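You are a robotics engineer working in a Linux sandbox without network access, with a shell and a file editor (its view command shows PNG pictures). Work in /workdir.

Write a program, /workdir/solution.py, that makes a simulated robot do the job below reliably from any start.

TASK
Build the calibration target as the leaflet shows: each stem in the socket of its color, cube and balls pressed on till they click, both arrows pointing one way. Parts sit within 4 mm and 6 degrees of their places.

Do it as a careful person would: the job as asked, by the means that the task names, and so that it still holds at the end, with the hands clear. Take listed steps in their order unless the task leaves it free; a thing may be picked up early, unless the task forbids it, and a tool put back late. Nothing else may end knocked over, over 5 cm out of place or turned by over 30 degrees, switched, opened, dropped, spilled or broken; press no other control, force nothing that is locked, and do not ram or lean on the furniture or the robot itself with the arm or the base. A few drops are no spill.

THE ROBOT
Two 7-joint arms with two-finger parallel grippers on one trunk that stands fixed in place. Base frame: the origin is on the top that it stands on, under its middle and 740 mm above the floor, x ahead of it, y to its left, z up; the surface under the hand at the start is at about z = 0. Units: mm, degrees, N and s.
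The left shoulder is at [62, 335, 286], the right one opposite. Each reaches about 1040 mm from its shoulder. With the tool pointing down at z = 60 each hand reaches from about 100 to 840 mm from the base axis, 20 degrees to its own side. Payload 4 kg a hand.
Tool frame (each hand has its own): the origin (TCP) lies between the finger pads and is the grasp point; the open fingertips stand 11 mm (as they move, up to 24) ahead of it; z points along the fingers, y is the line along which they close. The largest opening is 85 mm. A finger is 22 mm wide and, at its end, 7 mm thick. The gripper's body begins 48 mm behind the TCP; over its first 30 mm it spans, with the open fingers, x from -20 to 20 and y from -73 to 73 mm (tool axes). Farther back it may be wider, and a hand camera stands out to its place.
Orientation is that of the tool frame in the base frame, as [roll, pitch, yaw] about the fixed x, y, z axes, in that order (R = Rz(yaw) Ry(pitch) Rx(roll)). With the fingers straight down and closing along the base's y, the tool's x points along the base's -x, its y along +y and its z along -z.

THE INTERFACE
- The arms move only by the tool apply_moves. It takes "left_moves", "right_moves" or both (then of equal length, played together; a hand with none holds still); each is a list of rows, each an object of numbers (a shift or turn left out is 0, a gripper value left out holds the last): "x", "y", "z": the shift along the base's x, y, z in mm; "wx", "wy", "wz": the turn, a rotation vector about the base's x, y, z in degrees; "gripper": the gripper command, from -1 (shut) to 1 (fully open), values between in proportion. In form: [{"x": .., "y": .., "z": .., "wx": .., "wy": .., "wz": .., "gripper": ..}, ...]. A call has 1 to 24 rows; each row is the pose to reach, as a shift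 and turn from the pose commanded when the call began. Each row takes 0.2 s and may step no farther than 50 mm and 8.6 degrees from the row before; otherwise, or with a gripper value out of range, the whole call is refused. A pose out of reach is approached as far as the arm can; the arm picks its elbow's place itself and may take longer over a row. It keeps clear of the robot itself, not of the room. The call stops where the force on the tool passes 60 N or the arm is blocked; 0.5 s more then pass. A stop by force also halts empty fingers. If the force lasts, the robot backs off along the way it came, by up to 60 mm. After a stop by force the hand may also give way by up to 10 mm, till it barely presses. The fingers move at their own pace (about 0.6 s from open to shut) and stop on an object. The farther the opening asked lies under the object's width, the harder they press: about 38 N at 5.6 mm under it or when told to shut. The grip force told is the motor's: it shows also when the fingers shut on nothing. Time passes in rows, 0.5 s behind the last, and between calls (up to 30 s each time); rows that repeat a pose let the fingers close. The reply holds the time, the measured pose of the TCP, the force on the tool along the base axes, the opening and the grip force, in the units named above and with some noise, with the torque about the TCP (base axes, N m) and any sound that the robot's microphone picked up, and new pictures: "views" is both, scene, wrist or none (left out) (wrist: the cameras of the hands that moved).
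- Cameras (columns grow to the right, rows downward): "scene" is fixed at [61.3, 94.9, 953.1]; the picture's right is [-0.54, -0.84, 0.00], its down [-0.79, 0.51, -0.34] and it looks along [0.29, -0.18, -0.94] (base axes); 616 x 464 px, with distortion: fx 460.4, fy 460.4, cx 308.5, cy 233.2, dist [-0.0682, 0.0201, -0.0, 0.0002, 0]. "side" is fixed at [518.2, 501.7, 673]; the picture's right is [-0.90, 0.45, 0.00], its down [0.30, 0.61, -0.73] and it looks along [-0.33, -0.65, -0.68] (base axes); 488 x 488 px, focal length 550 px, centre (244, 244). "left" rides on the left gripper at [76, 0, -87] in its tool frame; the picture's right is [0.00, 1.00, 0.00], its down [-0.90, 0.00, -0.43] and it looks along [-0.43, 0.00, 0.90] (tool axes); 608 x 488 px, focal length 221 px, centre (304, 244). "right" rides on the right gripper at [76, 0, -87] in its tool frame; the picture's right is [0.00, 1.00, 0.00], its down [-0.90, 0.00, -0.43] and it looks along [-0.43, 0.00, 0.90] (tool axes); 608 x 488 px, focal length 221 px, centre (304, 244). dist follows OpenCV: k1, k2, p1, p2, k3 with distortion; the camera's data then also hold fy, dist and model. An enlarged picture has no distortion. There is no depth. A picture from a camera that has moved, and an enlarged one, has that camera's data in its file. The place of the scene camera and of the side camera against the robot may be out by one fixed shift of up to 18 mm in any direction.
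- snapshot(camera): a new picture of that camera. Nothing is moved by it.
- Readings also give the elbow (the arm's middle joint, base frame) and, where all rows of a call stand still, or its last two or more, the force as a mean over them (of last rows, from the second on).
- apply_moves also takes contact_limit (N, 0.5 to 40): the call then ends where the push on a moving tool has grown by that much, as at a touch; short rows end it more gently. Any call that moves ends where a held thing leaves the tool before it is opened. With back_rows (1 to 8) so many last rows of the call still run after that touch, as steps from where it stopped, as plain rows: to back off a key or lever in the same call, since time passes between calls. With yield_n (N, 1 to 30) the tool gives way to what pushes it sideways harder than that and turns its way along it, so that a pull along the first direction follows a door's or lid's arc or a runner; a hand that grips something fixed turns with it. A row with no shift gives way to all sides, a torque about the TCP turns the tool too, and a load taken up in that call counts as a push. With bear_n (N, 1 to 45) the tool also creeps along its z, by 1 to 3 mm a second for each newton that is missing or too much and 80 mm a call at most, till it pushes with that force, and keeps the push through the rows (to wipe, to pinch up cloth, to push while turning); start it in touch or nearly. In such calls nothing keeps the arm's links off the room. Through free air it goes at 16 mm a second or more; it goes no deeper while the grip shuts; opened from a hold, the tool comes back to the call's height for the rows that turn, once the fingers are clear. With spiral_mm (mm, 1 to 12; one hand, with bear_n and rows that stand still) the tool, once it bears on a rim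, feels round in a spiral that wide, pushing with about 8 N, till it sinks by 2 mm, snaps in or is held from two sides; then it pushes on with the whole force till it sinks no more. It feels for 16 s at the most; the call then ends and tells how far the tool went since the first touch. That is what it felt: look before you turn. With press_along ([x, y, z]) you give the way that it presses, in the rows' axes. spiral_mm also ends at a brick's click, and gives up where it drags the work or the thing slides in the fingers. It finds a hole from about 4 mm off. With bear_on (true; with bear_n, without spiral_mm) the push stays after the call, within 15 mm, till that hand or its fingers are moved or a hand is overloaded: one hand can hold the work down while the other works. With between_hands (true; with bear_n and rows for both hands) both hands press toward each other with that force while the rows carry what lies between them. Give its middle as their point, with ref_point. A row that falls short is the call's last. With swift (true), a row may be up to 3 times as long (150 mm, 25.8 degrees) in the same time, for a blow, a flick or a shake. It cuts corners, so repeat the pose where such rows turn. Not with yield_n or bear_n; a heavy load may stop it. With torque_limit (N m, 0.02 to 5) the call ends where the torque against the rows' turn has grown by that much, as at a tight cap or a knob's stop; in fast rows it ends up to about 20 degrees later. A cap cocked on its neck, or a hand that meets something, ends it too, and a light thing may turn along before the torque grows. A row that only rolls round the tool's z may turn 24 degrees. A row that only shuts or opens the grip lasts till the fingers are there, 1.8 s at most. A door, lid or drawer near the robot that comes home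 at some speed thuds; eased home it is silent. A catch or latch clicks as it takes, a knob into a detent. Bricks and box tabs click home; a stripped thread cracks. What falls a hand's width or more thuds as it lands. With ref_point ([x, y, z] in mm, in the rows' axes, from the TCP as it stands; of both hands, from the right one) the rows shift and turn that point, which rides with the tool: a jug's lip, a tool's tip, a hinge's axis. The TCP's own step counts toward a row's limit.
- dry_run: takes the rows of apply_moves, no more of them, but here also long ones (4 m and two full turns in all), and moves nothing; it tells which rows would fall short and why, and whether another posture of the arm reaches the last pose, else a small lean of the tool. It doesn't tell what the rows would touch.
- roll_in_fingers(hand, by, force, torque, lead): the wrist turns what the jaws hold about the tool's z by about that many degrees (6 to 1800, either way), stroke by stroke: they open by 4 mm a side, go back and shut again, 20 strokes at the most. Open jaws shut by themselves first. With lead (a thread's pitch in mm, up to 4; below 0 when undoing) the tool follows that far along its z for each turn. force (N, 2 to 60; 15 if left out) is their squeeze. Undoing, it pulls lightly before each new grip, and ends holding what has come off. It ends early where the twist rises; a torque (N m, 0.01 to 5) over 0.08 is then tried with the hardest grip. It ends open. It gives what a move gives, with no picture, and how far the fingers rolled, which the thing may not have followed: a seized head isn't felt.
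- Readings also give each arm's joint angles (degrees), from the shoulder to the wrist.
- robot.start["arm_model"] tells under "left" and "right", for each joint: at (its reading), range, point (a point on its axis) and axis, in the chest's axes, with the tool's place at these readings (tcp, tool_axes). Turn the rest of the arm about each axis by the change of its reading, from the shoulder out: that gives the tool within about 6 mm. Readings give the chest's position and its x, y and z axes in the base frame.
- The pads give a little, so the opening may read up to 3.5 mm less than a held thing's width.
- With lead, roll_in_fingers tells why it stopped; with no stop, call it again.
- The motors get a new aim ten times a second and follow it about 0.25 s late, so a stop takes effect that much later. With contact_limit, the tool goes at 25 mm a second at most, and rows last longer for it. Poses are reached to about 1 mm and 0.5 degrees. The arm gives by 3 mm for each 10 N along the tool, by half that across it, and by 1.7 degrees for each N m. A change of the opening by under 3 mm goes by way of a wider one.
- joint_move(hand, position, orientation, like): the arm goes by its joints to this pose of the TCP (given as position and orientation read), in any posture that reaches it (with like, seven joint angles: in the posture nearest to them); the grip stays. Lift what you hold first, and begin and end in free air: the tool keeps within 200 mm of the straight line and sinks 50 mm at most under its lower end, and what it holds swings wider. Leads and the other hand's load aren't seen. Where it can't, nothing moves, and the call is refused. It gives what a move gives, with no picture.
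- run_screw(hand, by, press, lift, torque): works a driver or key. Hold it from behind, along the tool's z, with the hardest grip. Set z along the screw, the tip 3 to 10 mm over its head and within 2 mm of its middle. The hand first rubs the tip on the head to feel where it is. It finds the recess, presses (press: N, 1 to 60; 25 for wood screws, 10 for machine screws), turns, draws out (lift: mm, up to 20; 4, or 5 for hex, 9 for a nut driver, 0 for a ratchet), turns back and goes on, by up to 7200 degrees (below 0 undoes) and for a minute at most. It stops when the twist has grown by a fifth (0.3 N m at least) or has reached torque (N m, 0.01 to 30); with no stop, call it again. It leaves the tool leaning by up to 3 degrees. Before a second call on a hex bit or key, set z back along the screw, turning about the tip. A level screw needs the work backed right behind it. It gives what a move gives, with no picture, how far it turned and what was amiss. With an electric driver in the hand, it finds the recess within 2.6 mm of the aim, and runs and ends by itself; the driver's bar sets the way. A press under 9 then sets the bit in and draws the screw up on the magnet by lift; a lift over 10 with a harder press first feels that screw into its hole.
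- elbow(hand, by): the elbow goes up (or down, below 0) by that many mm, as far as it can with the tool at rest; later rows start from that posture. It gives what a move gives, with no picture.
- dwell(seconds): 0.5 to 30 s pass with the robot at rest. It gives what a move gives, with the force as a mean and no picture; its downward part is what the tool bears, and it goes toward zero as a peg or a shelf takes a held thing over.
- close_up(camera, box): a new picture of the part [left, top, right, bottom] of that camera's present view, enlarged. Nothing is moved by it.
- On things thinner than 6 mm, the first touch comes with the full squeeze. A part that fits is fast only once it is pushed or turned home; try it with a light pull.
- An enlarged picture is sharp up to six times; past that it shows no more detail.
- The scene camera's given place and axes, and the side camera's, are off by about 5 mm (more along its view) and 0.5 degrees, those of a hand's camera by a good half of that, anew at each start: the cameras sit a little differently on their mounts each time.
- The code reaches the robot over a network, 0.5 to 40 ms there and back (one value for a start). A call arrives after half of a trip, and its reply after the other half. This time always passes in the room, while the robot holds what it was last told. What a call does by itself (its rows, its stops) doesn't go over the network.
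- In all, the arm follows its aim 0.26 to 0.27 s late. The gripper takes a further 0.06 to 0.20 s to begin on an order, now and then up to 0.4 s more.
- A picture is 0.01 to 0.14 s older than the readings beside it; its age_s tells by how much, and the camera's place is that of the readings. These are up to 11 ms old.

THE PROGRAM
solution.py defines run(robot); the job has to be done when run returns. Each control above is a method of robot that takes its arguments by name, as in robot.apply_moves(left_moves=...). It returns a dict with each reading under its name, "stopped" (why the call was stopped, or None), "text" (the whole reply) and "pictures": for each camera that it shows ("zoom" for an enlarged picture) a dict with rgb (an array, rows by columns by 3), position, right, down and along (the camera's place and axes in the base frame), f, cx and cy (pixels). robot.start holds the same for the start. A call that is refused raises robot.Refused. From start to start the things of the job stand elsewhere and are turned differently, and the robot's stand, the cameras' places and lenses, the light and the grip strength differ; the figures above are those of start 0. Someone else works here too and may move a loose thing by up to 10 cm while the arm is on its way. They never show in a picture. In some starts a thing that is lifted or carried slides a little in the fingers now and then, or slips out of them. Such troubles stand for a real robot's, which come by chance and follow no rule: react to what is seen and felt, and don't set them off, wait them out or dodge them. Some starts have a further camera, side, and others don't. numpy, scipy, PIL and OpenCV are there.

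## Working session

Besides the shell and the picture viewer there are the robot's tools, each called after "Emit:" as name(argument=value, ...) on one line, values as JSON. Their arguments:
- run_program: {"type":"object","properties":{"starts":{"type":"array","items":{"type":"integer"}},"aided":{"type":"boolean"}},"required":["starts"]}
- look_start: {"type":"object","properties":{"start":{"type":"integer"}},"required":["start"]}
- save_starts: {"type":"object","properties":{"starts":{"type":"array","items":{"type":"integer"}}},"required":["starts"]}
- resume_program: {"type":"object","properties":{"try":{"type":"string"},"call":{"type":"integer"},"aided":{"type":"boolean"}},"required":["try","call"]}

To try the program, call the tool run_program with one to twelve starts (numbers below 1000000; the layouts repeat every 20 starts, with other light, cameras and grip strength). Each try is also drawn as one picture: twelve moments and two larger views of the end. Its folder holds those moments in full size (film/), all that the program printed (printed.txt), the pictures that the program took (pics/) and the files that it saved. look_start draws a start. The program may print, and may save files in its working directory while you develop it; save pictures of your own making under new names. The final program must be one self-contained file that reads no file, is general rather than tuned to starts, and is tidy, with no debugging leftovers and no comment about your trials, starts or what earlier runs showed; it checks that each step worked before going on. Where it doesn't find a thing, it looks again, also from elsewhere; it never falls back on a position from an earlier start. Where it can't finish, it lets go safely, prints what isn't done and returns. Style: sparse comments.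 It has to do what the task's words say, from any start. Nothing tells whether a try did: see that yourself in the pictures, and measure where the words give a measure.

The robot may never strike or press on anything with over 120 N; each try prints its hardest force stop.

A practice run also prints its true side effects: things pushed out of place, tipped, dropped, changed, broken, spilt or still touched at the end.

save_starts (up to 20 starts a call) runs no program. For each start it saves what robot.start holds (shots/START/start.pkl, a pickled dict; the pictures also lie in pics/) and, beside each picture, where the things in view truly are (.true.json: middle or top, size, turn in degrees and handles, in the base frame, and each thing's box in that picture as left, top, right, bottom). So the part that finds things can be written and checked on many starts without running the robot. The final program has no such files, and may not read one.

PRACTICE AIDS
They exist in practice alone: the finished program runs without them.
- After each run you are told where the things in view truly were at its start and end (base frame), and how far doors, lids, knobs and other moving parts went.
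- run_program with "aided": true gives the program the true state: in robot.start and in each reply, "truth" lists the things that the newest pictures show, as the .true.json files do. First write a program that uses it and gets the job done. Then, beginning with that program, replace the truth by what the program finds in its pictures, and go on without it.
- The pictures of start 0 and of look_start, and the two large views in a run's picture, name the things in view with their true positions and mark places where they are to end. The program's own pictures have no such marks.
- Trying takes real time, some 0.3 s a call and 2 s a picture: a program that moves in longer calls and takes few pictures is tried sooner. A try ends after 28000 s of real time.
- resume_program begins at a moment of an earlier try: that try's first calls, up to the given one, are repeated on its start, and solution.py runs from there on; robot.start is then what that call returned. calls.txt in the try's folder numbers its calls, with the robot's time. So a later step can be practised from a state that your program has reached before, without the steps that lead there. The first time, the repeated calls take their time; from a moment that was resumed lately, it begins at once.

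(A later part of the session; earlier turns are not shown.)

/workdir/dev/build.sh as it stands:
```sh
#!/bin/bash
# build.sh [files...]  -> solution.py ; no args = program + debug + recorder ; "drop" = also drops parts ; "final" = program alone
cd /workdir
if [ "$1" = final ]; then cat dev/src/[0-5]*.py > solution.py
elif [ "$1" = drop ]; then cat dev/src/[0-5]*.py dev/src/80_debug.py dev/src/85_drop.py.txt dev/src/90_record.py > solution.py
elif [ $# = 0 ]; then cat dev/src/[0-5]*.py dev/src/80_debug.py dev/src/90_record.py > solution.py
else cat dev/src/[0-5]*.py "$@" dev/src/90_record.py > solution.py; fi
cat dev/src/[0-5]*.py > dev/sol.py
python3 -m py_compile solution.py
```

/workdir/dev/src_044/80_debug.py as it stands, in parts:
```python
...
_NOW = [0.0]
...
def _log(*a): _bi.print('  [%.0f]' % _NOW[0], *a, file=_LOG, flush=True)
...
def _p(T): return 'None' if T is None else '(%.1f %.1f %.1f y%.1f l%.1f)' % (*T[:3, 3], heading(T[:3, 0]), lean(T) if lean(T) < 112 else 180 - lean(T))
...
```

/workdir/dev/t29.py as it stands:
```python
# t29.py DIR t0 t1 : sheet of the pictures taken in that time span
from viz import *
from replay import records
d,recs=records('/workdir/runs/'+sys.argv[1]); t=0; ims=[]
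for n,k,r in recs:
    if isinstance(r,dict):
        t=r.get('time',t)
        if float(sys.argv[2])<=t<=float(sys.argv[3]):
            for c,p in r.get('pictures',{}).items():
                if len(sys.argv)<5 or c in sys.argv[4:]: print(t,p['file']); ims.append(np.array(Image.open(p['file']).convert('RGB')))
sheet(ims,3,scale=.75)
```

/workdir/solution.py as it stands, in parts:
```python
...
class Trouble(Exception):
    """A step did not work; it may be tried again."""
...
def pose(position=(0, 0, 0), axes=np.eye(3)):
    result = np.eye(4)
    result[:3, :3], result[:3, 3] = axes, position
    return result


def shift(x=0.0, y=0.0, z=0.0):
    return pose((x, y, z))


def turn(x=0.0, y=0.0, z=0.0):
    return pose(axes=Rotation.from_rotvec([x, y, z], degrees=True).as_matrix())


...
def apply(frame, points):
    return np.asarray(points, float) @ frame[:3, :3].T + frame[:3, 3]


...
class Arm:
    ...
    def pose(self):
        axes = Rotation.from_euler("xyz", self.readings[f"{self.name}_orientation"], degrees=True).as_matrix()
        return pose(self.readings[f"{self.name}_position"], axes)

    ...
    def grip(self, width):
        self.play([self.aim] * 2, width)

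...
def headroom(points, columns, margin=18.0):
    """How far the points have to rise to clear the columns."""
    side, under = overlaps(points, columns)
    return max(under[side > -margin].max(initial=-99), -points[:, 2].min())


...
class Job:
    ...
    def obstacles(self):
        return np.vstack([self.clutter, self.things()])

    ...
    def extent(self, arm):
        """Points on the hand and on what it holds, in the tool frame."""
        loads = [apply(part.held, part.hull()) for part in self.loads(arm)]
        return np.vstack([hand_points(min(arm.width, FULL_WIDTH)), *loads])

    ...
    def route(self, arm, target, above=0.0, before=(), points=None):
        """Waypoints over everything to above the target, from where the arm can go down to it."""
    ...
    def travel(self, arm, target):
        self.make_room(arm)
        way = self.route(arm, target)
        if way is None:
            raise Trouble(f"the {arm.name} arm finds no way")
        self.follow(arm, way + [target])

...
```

```bash
cd /workdir; head -64 runs/046_start95/log.txt | cut -c1-175; cd dev; python3 t29.py 046_start95 125 175 zoom
```

```text
  [131] assign blue stem [332.5 112.5]  TRUE ([305.0, 84.0, 20.0], 90)
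  [131] survey base (328.6 74.8 -0.0 y-2.7 l0.0) blu(332.5 112.5 6 y0 l0) gre(377.5 435 6 y0 l0) yel(282.5 320 6 y0 l0) red(347.5 397.5 6 y0 l0) bal(187.5 177.5 0 y0 l0) bal(2
  [131] plan blue stem right (332.5 112.5 112.0 y0.0 l0.0) height 293 1 goal (278.3 27.1 16.0 y-2.7 l0.0)
[140] blue stem: it is not seen standing where it was expected
  [152] swing right (420.0 -379.6 379.8 y90.1 l0.1) [-10.   7.  -2.  86.   0.  88.  98.]
  [171] examine (281.3 39.8 -28.9 y58.1 l60.4) axis 58 sup [0.55, 0.33, 0.51] TRUE (array([-5. , -1.4, 18.3]), 90)
  [178] plan blue stem right (332.7 121.6 47.0 y57.8 l12.0) height 303 1 goal (170.0 -101.5 5.9 y90.0 l90.0)
[191] blue stem: the fingers closed to 0 mm
  [217] examine (344.6 131.1 20.9 y39.9 l90.4) axis -129 sup [0.86, 0.73, 0.46] TRUE (array([ 0.4,  0. , -0.5]), 90)
  [217] plan blue stem left (278.7 49.8 40.8 y-129.0 l45.0) height 112 1 goal (278.3 27.1 16.0 y-107.7 l0.0)
  [228] left (277.6 49.1 41.2 y-129.4 l45.1) F [-0.9  1.2  1.2] w 11.8 ['TOUCH']
[231] blue stem: the left arm was stopped: stopped in row 3 (left hand): the force on the tool changed by as much as was asked; the commanded pose now lies on the row's line, 
  [246] examine (344.2 131.1 20.0 y57.4 l90.2) axis -129 sup [0.83, 0.4, 0.86] TRUE (array([-0.1,  0. ,  0.2]), 90)
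  [246] plan blue stem left (278.2 49.8 40.2 y-129.1 l45.0) height 145 2 goal (278.3 27.1 16.0 y-107.7 l0.0)
  [266] left (277.1 49.2 41.0 y-128.6 l45.0) F [0.2 2.1 3.8] w 12.0 ['TOUCH']
[269] blue stem: the left arm was stopped: stopped in row 3 (left hand): the force on the tool changed by as much as was asked; the commanded pose now lies on the row's line, 
  [286] examine (344.9 128.5 20.1 y-133.3 l89.9) axis -131 sup [0.81, 0.45, 0.85] TRUE (array([-0.4,  0.3, -0.3]), 90)
  [286] plan blue stem left (284.1 58.3 42.0 y-130.9 l12.0) height 109 1 goal (338.2 228.2 5.9 y45.0 l90.0)
  [303] left (278.1 52.1 41.9 y-130.6 l11.8) F [ 1.3  1.7 -0.6] w 11.6 ['TOUCH']
[306] blue stem: the left arm was stopped: stopped in row 5 (left hand): the force on the tool changed by as much as was asked; the commanded pose now lies on the row's line, 
  [319] examine (338.5 122.4 20.0 y-127.8 l89.9) axis -131 sup [0.84, 0.62, 0.89] TRUE (array([-0. , -0.5, -0.1]), 90)
  [319] plan blue stem left (283.7 58.9 41.8 y-130.8 l12.0) height 109 1 goal (338.2 228.2 5.9 y45.0 l90.0)
  [338] left (277.4 52.3 41.7 y-130.2 l12.2) F [0.7 0.1 0.2] w 11.7 ['TOUCH']
[341] blue stem: the left arm was stopped: stopped in row 5 (left hand): the force on the tool changed by as much as was asked; the commanded pose now lies on the row's line, 
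  [351] examine (331.2 115.0 20.7 y49.5 l90.2) axis -131 sup [0.87, 0.63, 0.47] TRUE (array([ 0.3, -0. , -0.5]), 90)
  [351] plan blue stem left (282.2 58.2 42.1 y-130.8 l12.0) height 109 1 goal (98.2 131.8 5.9 y-45.0 l90.0)
  [365] left (277.0 52.4 41.9 y-130.9 l12.0) F [0.5 0.1 0.4] w 11.6 ['TOUCH']
[368] blue stem: the left arm was stopped: stopped in row 5 (left hand): the force on the tool changed by as much as was asked; the commanded pose now lies on the row's line, 
  [378] examine (325.8 109.1 20.8 y43.6 l90.3) axis -131 sup [0.86, 0.71, 0.51] TRUE (array([ 0.7, -0.2, -0.4]), 90)
  [378] plan blue stem left (282.7 59.2 42.0 y-130.8 l12.0) height 109 1 goal (98.2 131.8 5.9 y-45.0 l90.0)
  [392] left (274.0 51.9 43.1 y-131.1 l12.2) F [-0.1  0.3 -0.8] w 11.8 ['TOUCH']
[395] blue stem: the left arm was stopped: stopped in row 6 (left hand): the force on the tool changed by as much as was asked; the commanded pose now lies on the row's line, 
  [406] examine (316.8 102.4 20.9 y49.7 l90.4) axis -131 sup [0.9, 0.85, 0.55] TRUE (array([ 0.1,  0.2, -0.5]), 90)
  [406] plan blue stem left (244.3 19.7 40.0 y-131.3 l0.0) height 109 1 goal (98.2 131.8 5.9 y-45.0 l90.0)
  [433] left (174.7 54.7 24.9 y-45.0 l0.0) F [ 0.8 -0.4  0.4] w 11.7 ['TOUCH']
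  [449] examine (97.3 132.0 5.8 y137.8 l90.1) axis -45 sup [0.82, 0.92, 0.82] TRUE (array([-0.2, -0.2,  0.2]), 90)
  [449] plan blue stem left (170.8 58.5 27.9 y-45.0 l33.0) height 93 1 goal (278.3 27.1 16.0 y-107.7 l0.0)
  [463] held moved [-0.   0.1 -0.1] [-0.1 -0.1 -0.1] sup [0.89, 0.89, 0.74, 0.59, 0.65] TRUE (array([-0.2,  0. ,  0.1]), 90)
  [463] fetched [ 0.1  0.5 -0.  -0.  -0.  -0.5] sup [0.74, 0.59, 0.65] w 12.0 TRUE (array([ 0.1, -0.3, 25.2]), 90)
  [470] base (328.6 74.8 -0.0 y-2.7 l0.0) True sup [0.21]
  [471] held moved [ 0.   0.1 -0. ] [-0.1 -0.  -0.1] sup [0.85, 0.85, 0.63, 0.61, 0.86] TRUE (array([0.1, 0.4, 0.2]), 0)
  [471] align (285.2 48.2 119.1 y-106.8 l57.1) change [-0.  -0.1 -0.  -0.  -0.1 -0. ] sup [0.18]
  [478] left (285.1 47.9 118.7 y-107.2 l57.4) F [0.5 0.2 0.3] w 11.6 ['TOUCH']
  [478] press True [-0.1 -0.3 -0.4 -0.3  0.1 -0.3]
  [480] seated True 0.89 [-0.3  0.   0.4  0.1 -0.   0. ]
[480] blue stem: in place
  [490] swing left (419.9 380.3 380.1 y-89.9 l0.2) [-9.  7. -1. 86.  0. 88. 98.]
  [502] assign green stem [377.5 435. ]  TRUE ([377.0, 435.0, 58.0], 0)
  [502] survey base (328.6 74.8 -0.0 y-2.7 l0.0) gre(377.5 435 6 y0 l0) yel(280 322.5 6 y0 l0) red(345 397.5 6 y0 l0) bal(182.5 175 0 y0 l0) bal(265 -72.5 0 y0 l0) bal(272.5 -
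  [508] plan green stem left (377.5 435.0 92.0 y-45.0 l0.0) height 303 1 goal (278.8 123.2 16.0 y-47.7 l0.0)
  [512] inspect (376.9 434.8 6.0 y0.0 l0.1) sup [0.54, 0.75, 0.87, 0.87, 0.53, 0.49] TRUE (array([-0. ,  0.3, -0. ]), 0)
  [512] plan green stem left (377.1 434.7 92.0 y-45.0 l0.0) height 157 1 goal (278.8 123.2 16.0 y-2.7 l0.0)
  [523] held moved [ 0.  0. -0.] [-0.   0.1 -0. ] sup [0.77, 0.77, 0.6, 0.58, 0.55] TRUE (array([ 0.6,  0.1, -0.4]), 0)
  [523] fetched [ 0.   0.2  0.  -0.1  0.   0. ] sup [0.6, 0.58, 0.55] w 12.0 TRUE (array([-0.1, -0.9, 27. ]), 0)
  [527] base (328.5 74.6 -0.0 y-2.5 l0.0) True sup [0.96]
  [528] held moved [-0.  0. -0.] [-0. -0. -0.] sup [0.74, 0.74, 0.65, 0.51, 0.5] TRUE (array([0.2, 0.6, 0. ]), 0)
  [528] align (278.3 123.2 101.6 y-48.0 l0.3) change [ 0.   0.1 -0.  -0.  -0.  -0. ] sup [0.32]
  [536] left (278.2 123.1 101.7 y-48.0 l0.3) F [0.4 0.6 0.9] w 12.0 ['TOUCH']
  [536] press True [-0.1 -0.1  0.1 -0.1  0.1  0. ]
  [539] seated True 0.89 [-0.  -0.2 -0.4  0.1  0.1  0. ]
[539] green stem: in place
  [539] plan yellow stem left (280.8 322.0 71.9 y-30.0 l12.0) height 166 2 goal (365.1 133.1 16.0 y-47.5 l0.0)
  [543] inspect (280.8 319.8 6.0 y-0.0 l0.1) sup [0.61, 0.85, 0.87, 0.87, 0.46, 0.46] TRUE (array([ 0.2,  0.2, -0. ]), 0)
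  [543] plan yellow stem left (281.6 319.3 71.9 y-30.0 l12.0) height 137 1 goal (365.1 133.1 16.0 y-47.5 l0.0)
140.1 /workdir/runs/046_start95/pics/135_zoom.png
160.9 /workdir/runs/046_start95/pics/150_zoom.png
164.4 /workdir/runs/046_start95/pics/155_zoom.png
170.9 /workdir/runs/046_start95/pics/161_zoom.png
```

View /workdir/dev/m.png

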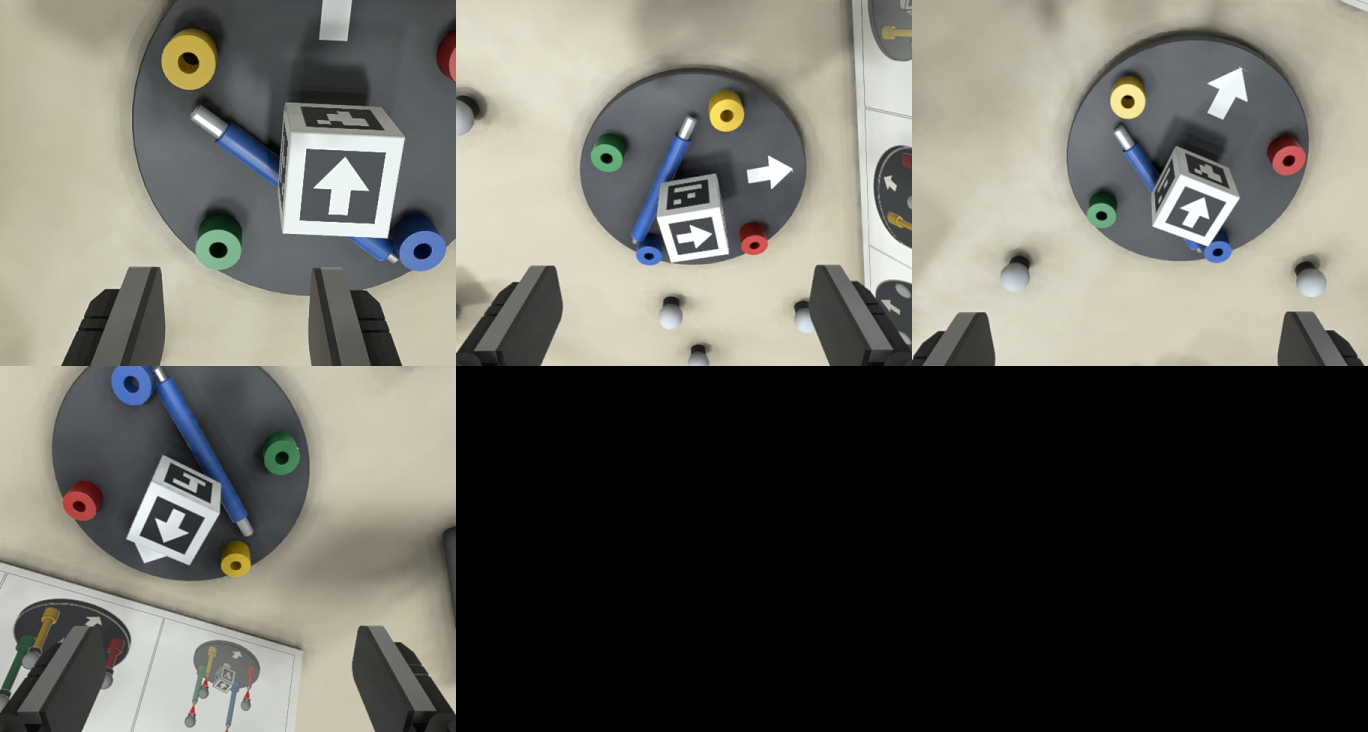

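```bash
cd /workdir/dev; cp -r src src_046; time python3 mkresume.py 045_start91 737
```

```text
time 924.6 [('cube', True, False), ('blue stem', True, False), ('green stem', True, False), ('yellow stem', True, False), ('red stem', True, False), ('ball on the red stem', True, False), ('ball on the yellow stem', True, False), ('ball on the green stem', True, False), ('ball on the blue stem', False, False)]
real	1m9.734s
user	1m9.942s
sys	0m0.761s
```

Emit:
resume_program(try="045_start91", call=737, aided=true)

```text
start 91: the program ran to its end; ended at 1380 s after 358 calls; force stops 0; side effects: none; picture: runs/047_start91/film.png
truly, at the start (base frame, mm): target base middle [348.0, 57.0, 23.0], turned -89.0 degrees; green stem middle [316.0, 395.0, 58.0], turned -96.0 degrees; red stem middle [311.0, 346.0, 38.0], turned -96.0 degrees; blue stem middle [305.0, 296.0, 68.0], turned -96.0 degrees; yellow stem middle [300.0, 246.0, 48.0], turned -96.0 degrees; marker ball middle [295.0, -98.0, 16.0], turned -151.0 degrees; marker ball middle [184.0, -186.0, 16.0], turned 110.0 degrees; marker ball middle [408.0, -106.0, 16.0], turned -9.0 degrees; marker ball middle [256.0, -327.0, 16.0], turned -47.0 degrees; code cube middle [84.0, -118.0, 20.0], turned -36.0 degrees; leaflet middle [552.0, 88.0, 133.0], turned -91.0 degrees; pen pot middle [555.0, 450.0, 49.0], turned -90.0 degrees; stem holder middle [308.0, 321.0, 11.0], turned -96.0 degrees; notebook middle [555.0, -370.0, 7.0], turned -96.0 degrees
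truly, at the end (base frame, mm): target base middle [348.0, 57.0, 23.0], turned -89.0 degrees; green stem middle [401.0, 12.0, 68.0], turned -90.0 degrees; red stem middle [308.0, 113.0, 48.0], turned 144.0 degrees; blue stem middle [396.0, 108.0, 78.0], turned 175.0 degrees; yellow stem middle [315.0, -3.0, 58.0], turned 171.0 degrees; marker ball middle [315.0, -3.0, 108.0], turned -151.0 degrees; marker ball middle [308.0, 113.0, 88.0], turned 111.0 degrees; marker ball middle [396.0, 108.0, 148.0], turned -83.0 degrees; marker ball middle [401.0, 12.0, 128.0], turned 44.0 degrees; code cube middle [348.0, 57.0, 54.0], turned -90.0 degrees; pen pot middle [555.0, 450.0, 49.0], turned -90.0 degrees; stem holder middle [308.0, 321.0, 11.0], turned -96.0 degrees; notebook middle [555.0, -370.0, 7.0], turned -96.0 degrees; leaflet middle [552.0, 88.0, 133.0], turned -91.0 degrees
ball on the blue stem: it is not seen standing where it was expected
ball on the blue stem: it is not where it was expected
ball on the blue stem: it is not seen standing where it was expected
ball on the blue stem: the right arm was stopped: stopped in row 1 (right hand): the held thing left the tool; the commanded pose is now the measured one
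ball on the blue stem: it is not seen standing where it was expected
ball on the blue stem: the ball on the green stem is not seen home on its seat
ball on the green stem: it is not where it was expected
ball on the green stem: it is not seen standing where it was expected
The target is built.
real seconds 425
```

```bash
cd /workdir; cut -c1-185 runs/047_start91/log.txt | grep -v "survey base"
```

```text
  [0] plan ball on the blue stem left (295.0 425.0 27.5 y-45.0 l0.0) height 98 2 goal (395.8 107.9 132.0 y-14.4 l0.0)
[928] ball on the blue stem: it is not seen standing where it was expected
[943] ball on the blue stem: it is not where it was expected
  [962] swing left (420.3 380.2 379.8 y-89.8 l0.3) [-6.  7.  2. 86. -0. 88. 98.]
  [972] assign ball on the blue stem [ 460. -190.]  TRUE ([463.0, -193.0, 11.0], 80) ([318.0, -222.0, 11.0], 85)
  [972] plan ball on the blue stem right (460.0 -190.0 27.5 y0.0 l0.0) height 293 1 goal (395.8 107.9 132.0 y60.6 l0.0)
[977] ball on the blue stem: it is not seen standing where it was expected
  [998] examine (469.6 -206.1 8.4 y122.9 l78.4) axis 115 sup [0.72, 0.84, 0.96] TRUE (array([-0.2, -0.6, -0.5]), 80)
  [998] plan ball on the blue stem right (460.5 -186.7 27.8 y115.2 l22.0) height 170 2 goal (410.0 -240.0 0.0 y-30.0 l0.0)
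  [1018] right (400.5 -120.6 182.3 y30.0 l0.0) F [-0.1  0.7  0.1] w 0.0 ['heard: thud']
  [1019] right (400.4 -120.6 182.5 y30.1 l0.0) F [-0.1  0.6  0.2] w 0.0 ['stopped in row 1 (right hand): the held thing left the tool; the commanded pose is now the measured one']
[1019] ball on the blue stem: the right arm was stopped: stopped in row 1 (right hand): the held thing left the tool; the commanded pose is now the measured one
  [1036] assign ball on the blue stem [407.5 -30. ]  TRUE ([406.0, -30.0, 11.0], 80) ([318.0, -222.0, 11.0], 85)
  [1042] plan ball on the blue stem left (408.4 -33.3 28.8 y-75.0 l22.0) height 312 1 goal (395.8 107.9 132.0 y-44.4 l0.0)
[1045] ball on the blue stem: it is not seen standing where it was expected
  [1067] examine (393.4 -37.1 8.0 y34.0 l77.3) axis 29 sup [0.91, 0.91, 0.74] TRUE (array([-0.6, -0.3, -0.4]), 80)
  [1091] swing right (419.8 -379.9 379.5 y90.1 l0.2) [-10.   7.  -2.  86.   0.  88.  98.]
  [1091] plan ball on the blue stem left (409.1 -39.1 27.8 y-75.0 l22.0) height 312 1 goal (211.9 -60.0 8.8 y0.0 l78.5)
  [1125] left (224.7 -69.1 27.8 y-104.8 l20.3) F [0.2 0.  0.6] w 32.9 ['TOUCH']
  [1150] examine (212.7 -59.4 9.7 y-16.3 l84.1) axis -4 sup [0.97, 0.91, 0.73] TRUE (array([-0.1, -0.4, -0.3]), 85)
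  [1150] plan ball on the blue stem right (228.1 -60.6 25.4 y135.0 l0.0) height 125 1 goal (151.9 0.0 8.8 y0.0 l78.5)
  [1179] right (165.9 0.5 25.9 y139.1 l5.6) F [1.2 0.3 0.9] w 30.7 ['TOUCH']
  [1197] examine (154.5 2.7 9.9 y-3.0 l83.9) axis -1 sup [0.96, 0.86, 0.75] TRUE (array([ 0.1, -0.3, -0.5]), 85)
  [1197] plan ball on the blue stem right (177.8 2.1 27.6 y178.7 l33.0) height 93 1 goal (395.8 107.9 132.0 y-29.4 l0.0)
  [1210] held moved [ 0.1 -0.  -0.1] [-0.  -0.1  0. ] sup [0.92, 0.94, 0.89, 0.9, 0.92] TRUE (array([-0.5,  0.3,  0.5]), 85)
  [1210] fetched [ 0.1 -0.1 -0.  -0.  -0.  -0. ] sup [0.89, 0.9, 0.92] w 24.3 TRUE (array([ 0. ,  0.8, 24.5]), 85)
  [1216] base (347.8 57.9 -0.0 y-179.4 l0.0) True sup [0.39]
  [1217] held moved [-0. -0. -0.] [ 0. -0. -0.] sup [0.83, 0.89, 0.86, 0.87, 0.83] TRUE (array([0.1, 0.3, 0. ]), 1)
  [1217] align (382.4 115.2 156.8 y151.3 l50.7) change [ 0.2 -0.6 -0.   0.   0.  -0. ] sup [0.48]
  [1222] right (383.2 114.8 157.3 y151.3 l51.0) F [1.  0.4 0.8] w 24.3 ['heard: snap', 'TOUCH']
  [1222] press True [ 0.8 -0.4  0.5 -0.1 -0.3  0. ]
  [1225] seated True 0.99 [ 0.  -0.4  0.7  0.2 -0.   0. ]
[1225] ball on the blue stem: in place
  [1225] seated True 0.99 [ 0.  -0.4  0.7  0.2 -0.1  0. ]
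  [1233] base (348.6 57.7 -0.0 y-179.6 l0.0) True sup [0.74]
  [1239] base (348.4 57.7 -0.0 y-179.5 l0.0) True sup [0.85]
  [1247] base (348.3 57.3 -0.0 y-179.5 l0.0) True sup [0.76]
  [1247] seated False 0.02 [-0.3 -0.2 -0.3  0.1 -0.2  0. ]
[1247] ball on the blue stem: the ball on the green stem is not seen home on its seat
  [1259] swing right (420.1 -380.4 379.8 y90.2 l0.0) [-10.   7.  -2.  86.   0.  87.  98.]
[1274] ball on the green stem: it is not where it was expected
  [1298] assign ball on the green stem [ 317.5 -227.5]  TRUE ([318.0, -222.0, 11.0], 85)
  [1298] plan ball on the green stem right (317.5 -227.5 27.5 y-45.0 l0.0) height 293 1 goal (400.7 11.7 112.0 y15.5 l0.0)
[1304] ball on the green stem: it is not seen standing where it was expected
  [1318] examine (315.1 -206.9 9.7 y-77.1 l83.4) axis -78 sup [0.93, 0.83, 0.75] TRUE (array([-0.3, -0. , -0.5]), 85)
  [1318] plan ball on the green stem right (320.3 -231.1 26.2 y102.0 l45.0) height 91 1 goal (290.0 -120.0 0.0 y-45.0 l0.0)
  [1344] right (279.9 -110.4 27.1 y134.4 l38.7) F [0.6 0.7 0. ] w 24.3 ['TOUCH']
  [1347] plan ball on the green stem right (290.0 -120.0 27.5 y105.0 l0.0) height 113 2 goal (400.7 11.7 112.0 y-44.5 l0.0)
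  [1352] inspect (289.7 -120.7 0.0 y-0.0 l0.0) sup [0.85, 0.82, 0.99, 0.99, 0.99, 0.23] TRUE (array([0.3, 0.7, 0.5]), 0)
  [1352] plan ball on the green stem right (289.7 -120.7 27.5 y105.0 l0.0) height 93 1 goal (400.7 11.7 112.0 y0.5 l0.0)
  [1363] held moved [ 0.   0.  -0.2] [ 0.   0.1 -0. ] sup [0.94, 0.61, 0.92, 0.94, 0.69] TRUE (array([0.6, 0.3, 0.1]), 0)
  [1363] fetched [ 0.7 -0.2  0.   0.  -0.   0. ] sup [0.92, 0.94, 0.69] w 23.8 TRUE (array([-0.4,  0.8, 25.5]), 0)
  [1366] base (348.5 57.8 -0.0 y-179.5 l0.0) True sup [0.79]
  [1367] held moved [ 0.   0.  -0.1] [-0.   0.1 -0. ] sup [0.95, 0.95, 0.95, 0.64, 0.61] TRUE (array([0.1, 0.4, 0.2]), 0)
  [1367] align (401.2 11.4 139.7 y105.5 l0.1) change [ 0.1 -0.6 -0.1 -0.1 -0.  -0. ] sup [0.87]
  [1373] right (401.1 11.6 140.0 y105.5 l0.3) F [-0.2 -0.4  1.5] w 23.8 ['heard: snap', 'TOUCH']
  [1373] press True [-0.1  0.2  0.3  0.2  0.1  0. ]
  [1375] seated True 0.99 [-0.1 -0.5  0.6  0.1 -0.  -0. ]
[1375] ball on the green stem: in place
  [1375] seated True 0.97 [-0.2 -0.3  0.3  0.2 -0.1 -0. ]
  [1375] seated True 0.99 [-0.2 -0.5  0.6  0.1 -0.1 -0. ]
  [1375] seated True 0.99 [-0.2 -0.3  0.7  0.1 -0.  -0. ]
  [1375] seated True 0.9 [-0.5 -0.2  0.5  0.1 -0.1 -0. ]
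  [1375] seated True 0.99 [-0.1 -0.1  0.4  0.4 -0.2 -0.2]
[1380] The target is built.
[1380] real seconds 425
```

```bash
cd /workdir/dev; cat > disc_drop.py.txt <<'E'

# ---- dev only: drop one part over the disc
_DROP = {'name': None, 'done': False}
_bring = Job.bring
def _bring2(job, part):
    tool = _bring(job, part); arm = part.arm
    if _DROP['name'] is None:
        rng = _DROP['rng'] = np.random.default_rng(int(abs(arm.pose[0, 3]) * 10 + abs(arm.pose[1, 3]) * 1000))
        _DROP['name'] = rng.choice(['ball on the red stem', 'ball on the yellow stem', 'ball on the blue stem'] * 2 + ['green stem', 'yellow stem', 'red stem'])
    if part.name == _DROP['name'] and not _DROP['done']:
        _DROP['done'] = True; rng = _DROP['rng']
        for _ in range(12):
            at = apply(job.base @ turn(z=rng.integers(4) * 90 + rng.uniform(-25, 25)), (rng.uniform(33, 42), 0, 0))
            target = shift(*(at - (arm.pose @ part.held)[:3, 3])[:2]) @ arm.aim
            pts = job.extent(arm); target = shift(z=headroom(apply(target, pts), job.obstacles(), 5.0) + 5) @ target
            if job.route(arm, target): break
        job.travel(arm, target)
        arm.grip(arm.width + 8); arm.grip(0)
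        _log('DROP', part.name, _p(arm.pose), arm.width)
        raise Trouble('(dropped on purpose)')
    return tool
Job.bring = _bring2
def print(*a):
    _bi.print('[%.0f]' % _NOW[0], *a, file=_LOG, flush=True)
    if str(a[0]).startswith(('Not done', 'The target')): _bi.print(*a)
E
./build.sh dev/src/80_debug.py dev/disc_drop.py.txt; tail -50 ../solution.py | head -30
```

```text
Job.measure_held = _measure

# ---- dev only: drop one part over the disc
_DROP = {'name': None, 'done': False}
_bring = Job.bring
def _bring2(job, part):
    tool = _bring(job, part); arm = part.arm
    if _DROP['name'] is None:
        rng = _DROP['rng'] = np.random.default_rng(int(abs(arm.pose[0, 3]) * 10 + abs(arm.pose[1, 3]) * 1000))
        _DROP['name'] = rng.choice(['ball on the red stem', 'ball on the yellow stem', 'ball on the blue stem'] * 2 + ['green stem', 'yellow stem', 'red stem'])
    if part.name == _DROP['name'] and not _DROP['done']:
        _DROP['done'] = True; rng = _DROP['rng']
        for _ in range(12):
            at = apply(job.base @ turn(z=rng.integers(4) * 90 + rng.uniform(-25, 25)), (rng.uniform(33, 42), 0, 0))
            target = shift(*(at - (arm.pose @ part.held)[:3, 3])[:2]) @ arm.aim
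            pts = job.extent(arm); target = shift(z=headroom(apply(target, pts), job.obstacles(), 5.0) + 5) @ target
            if job.route(arm, target): break
        job.travel(arm, target)
        arm.grip(arm.width + 8); arm.grip(0)
        _log('DROP', part.name, _p(arm.pose), arm.width)
        raise Trouble('(dropped on purpose)')
    return tool
Job.bring = _bring2
def print(*a):
    _bi.print('[%.0f]' % _NOW[0], *a, file=_LOG, flush=True)
    if str(a[0]).startswith(('Not done', 'The target')): _bi.print(*a)


import pickle as _pk, time as _tm, traceback as _tb
np.set_printoptions(precision=1, suppress=True, linewidth=200)
```

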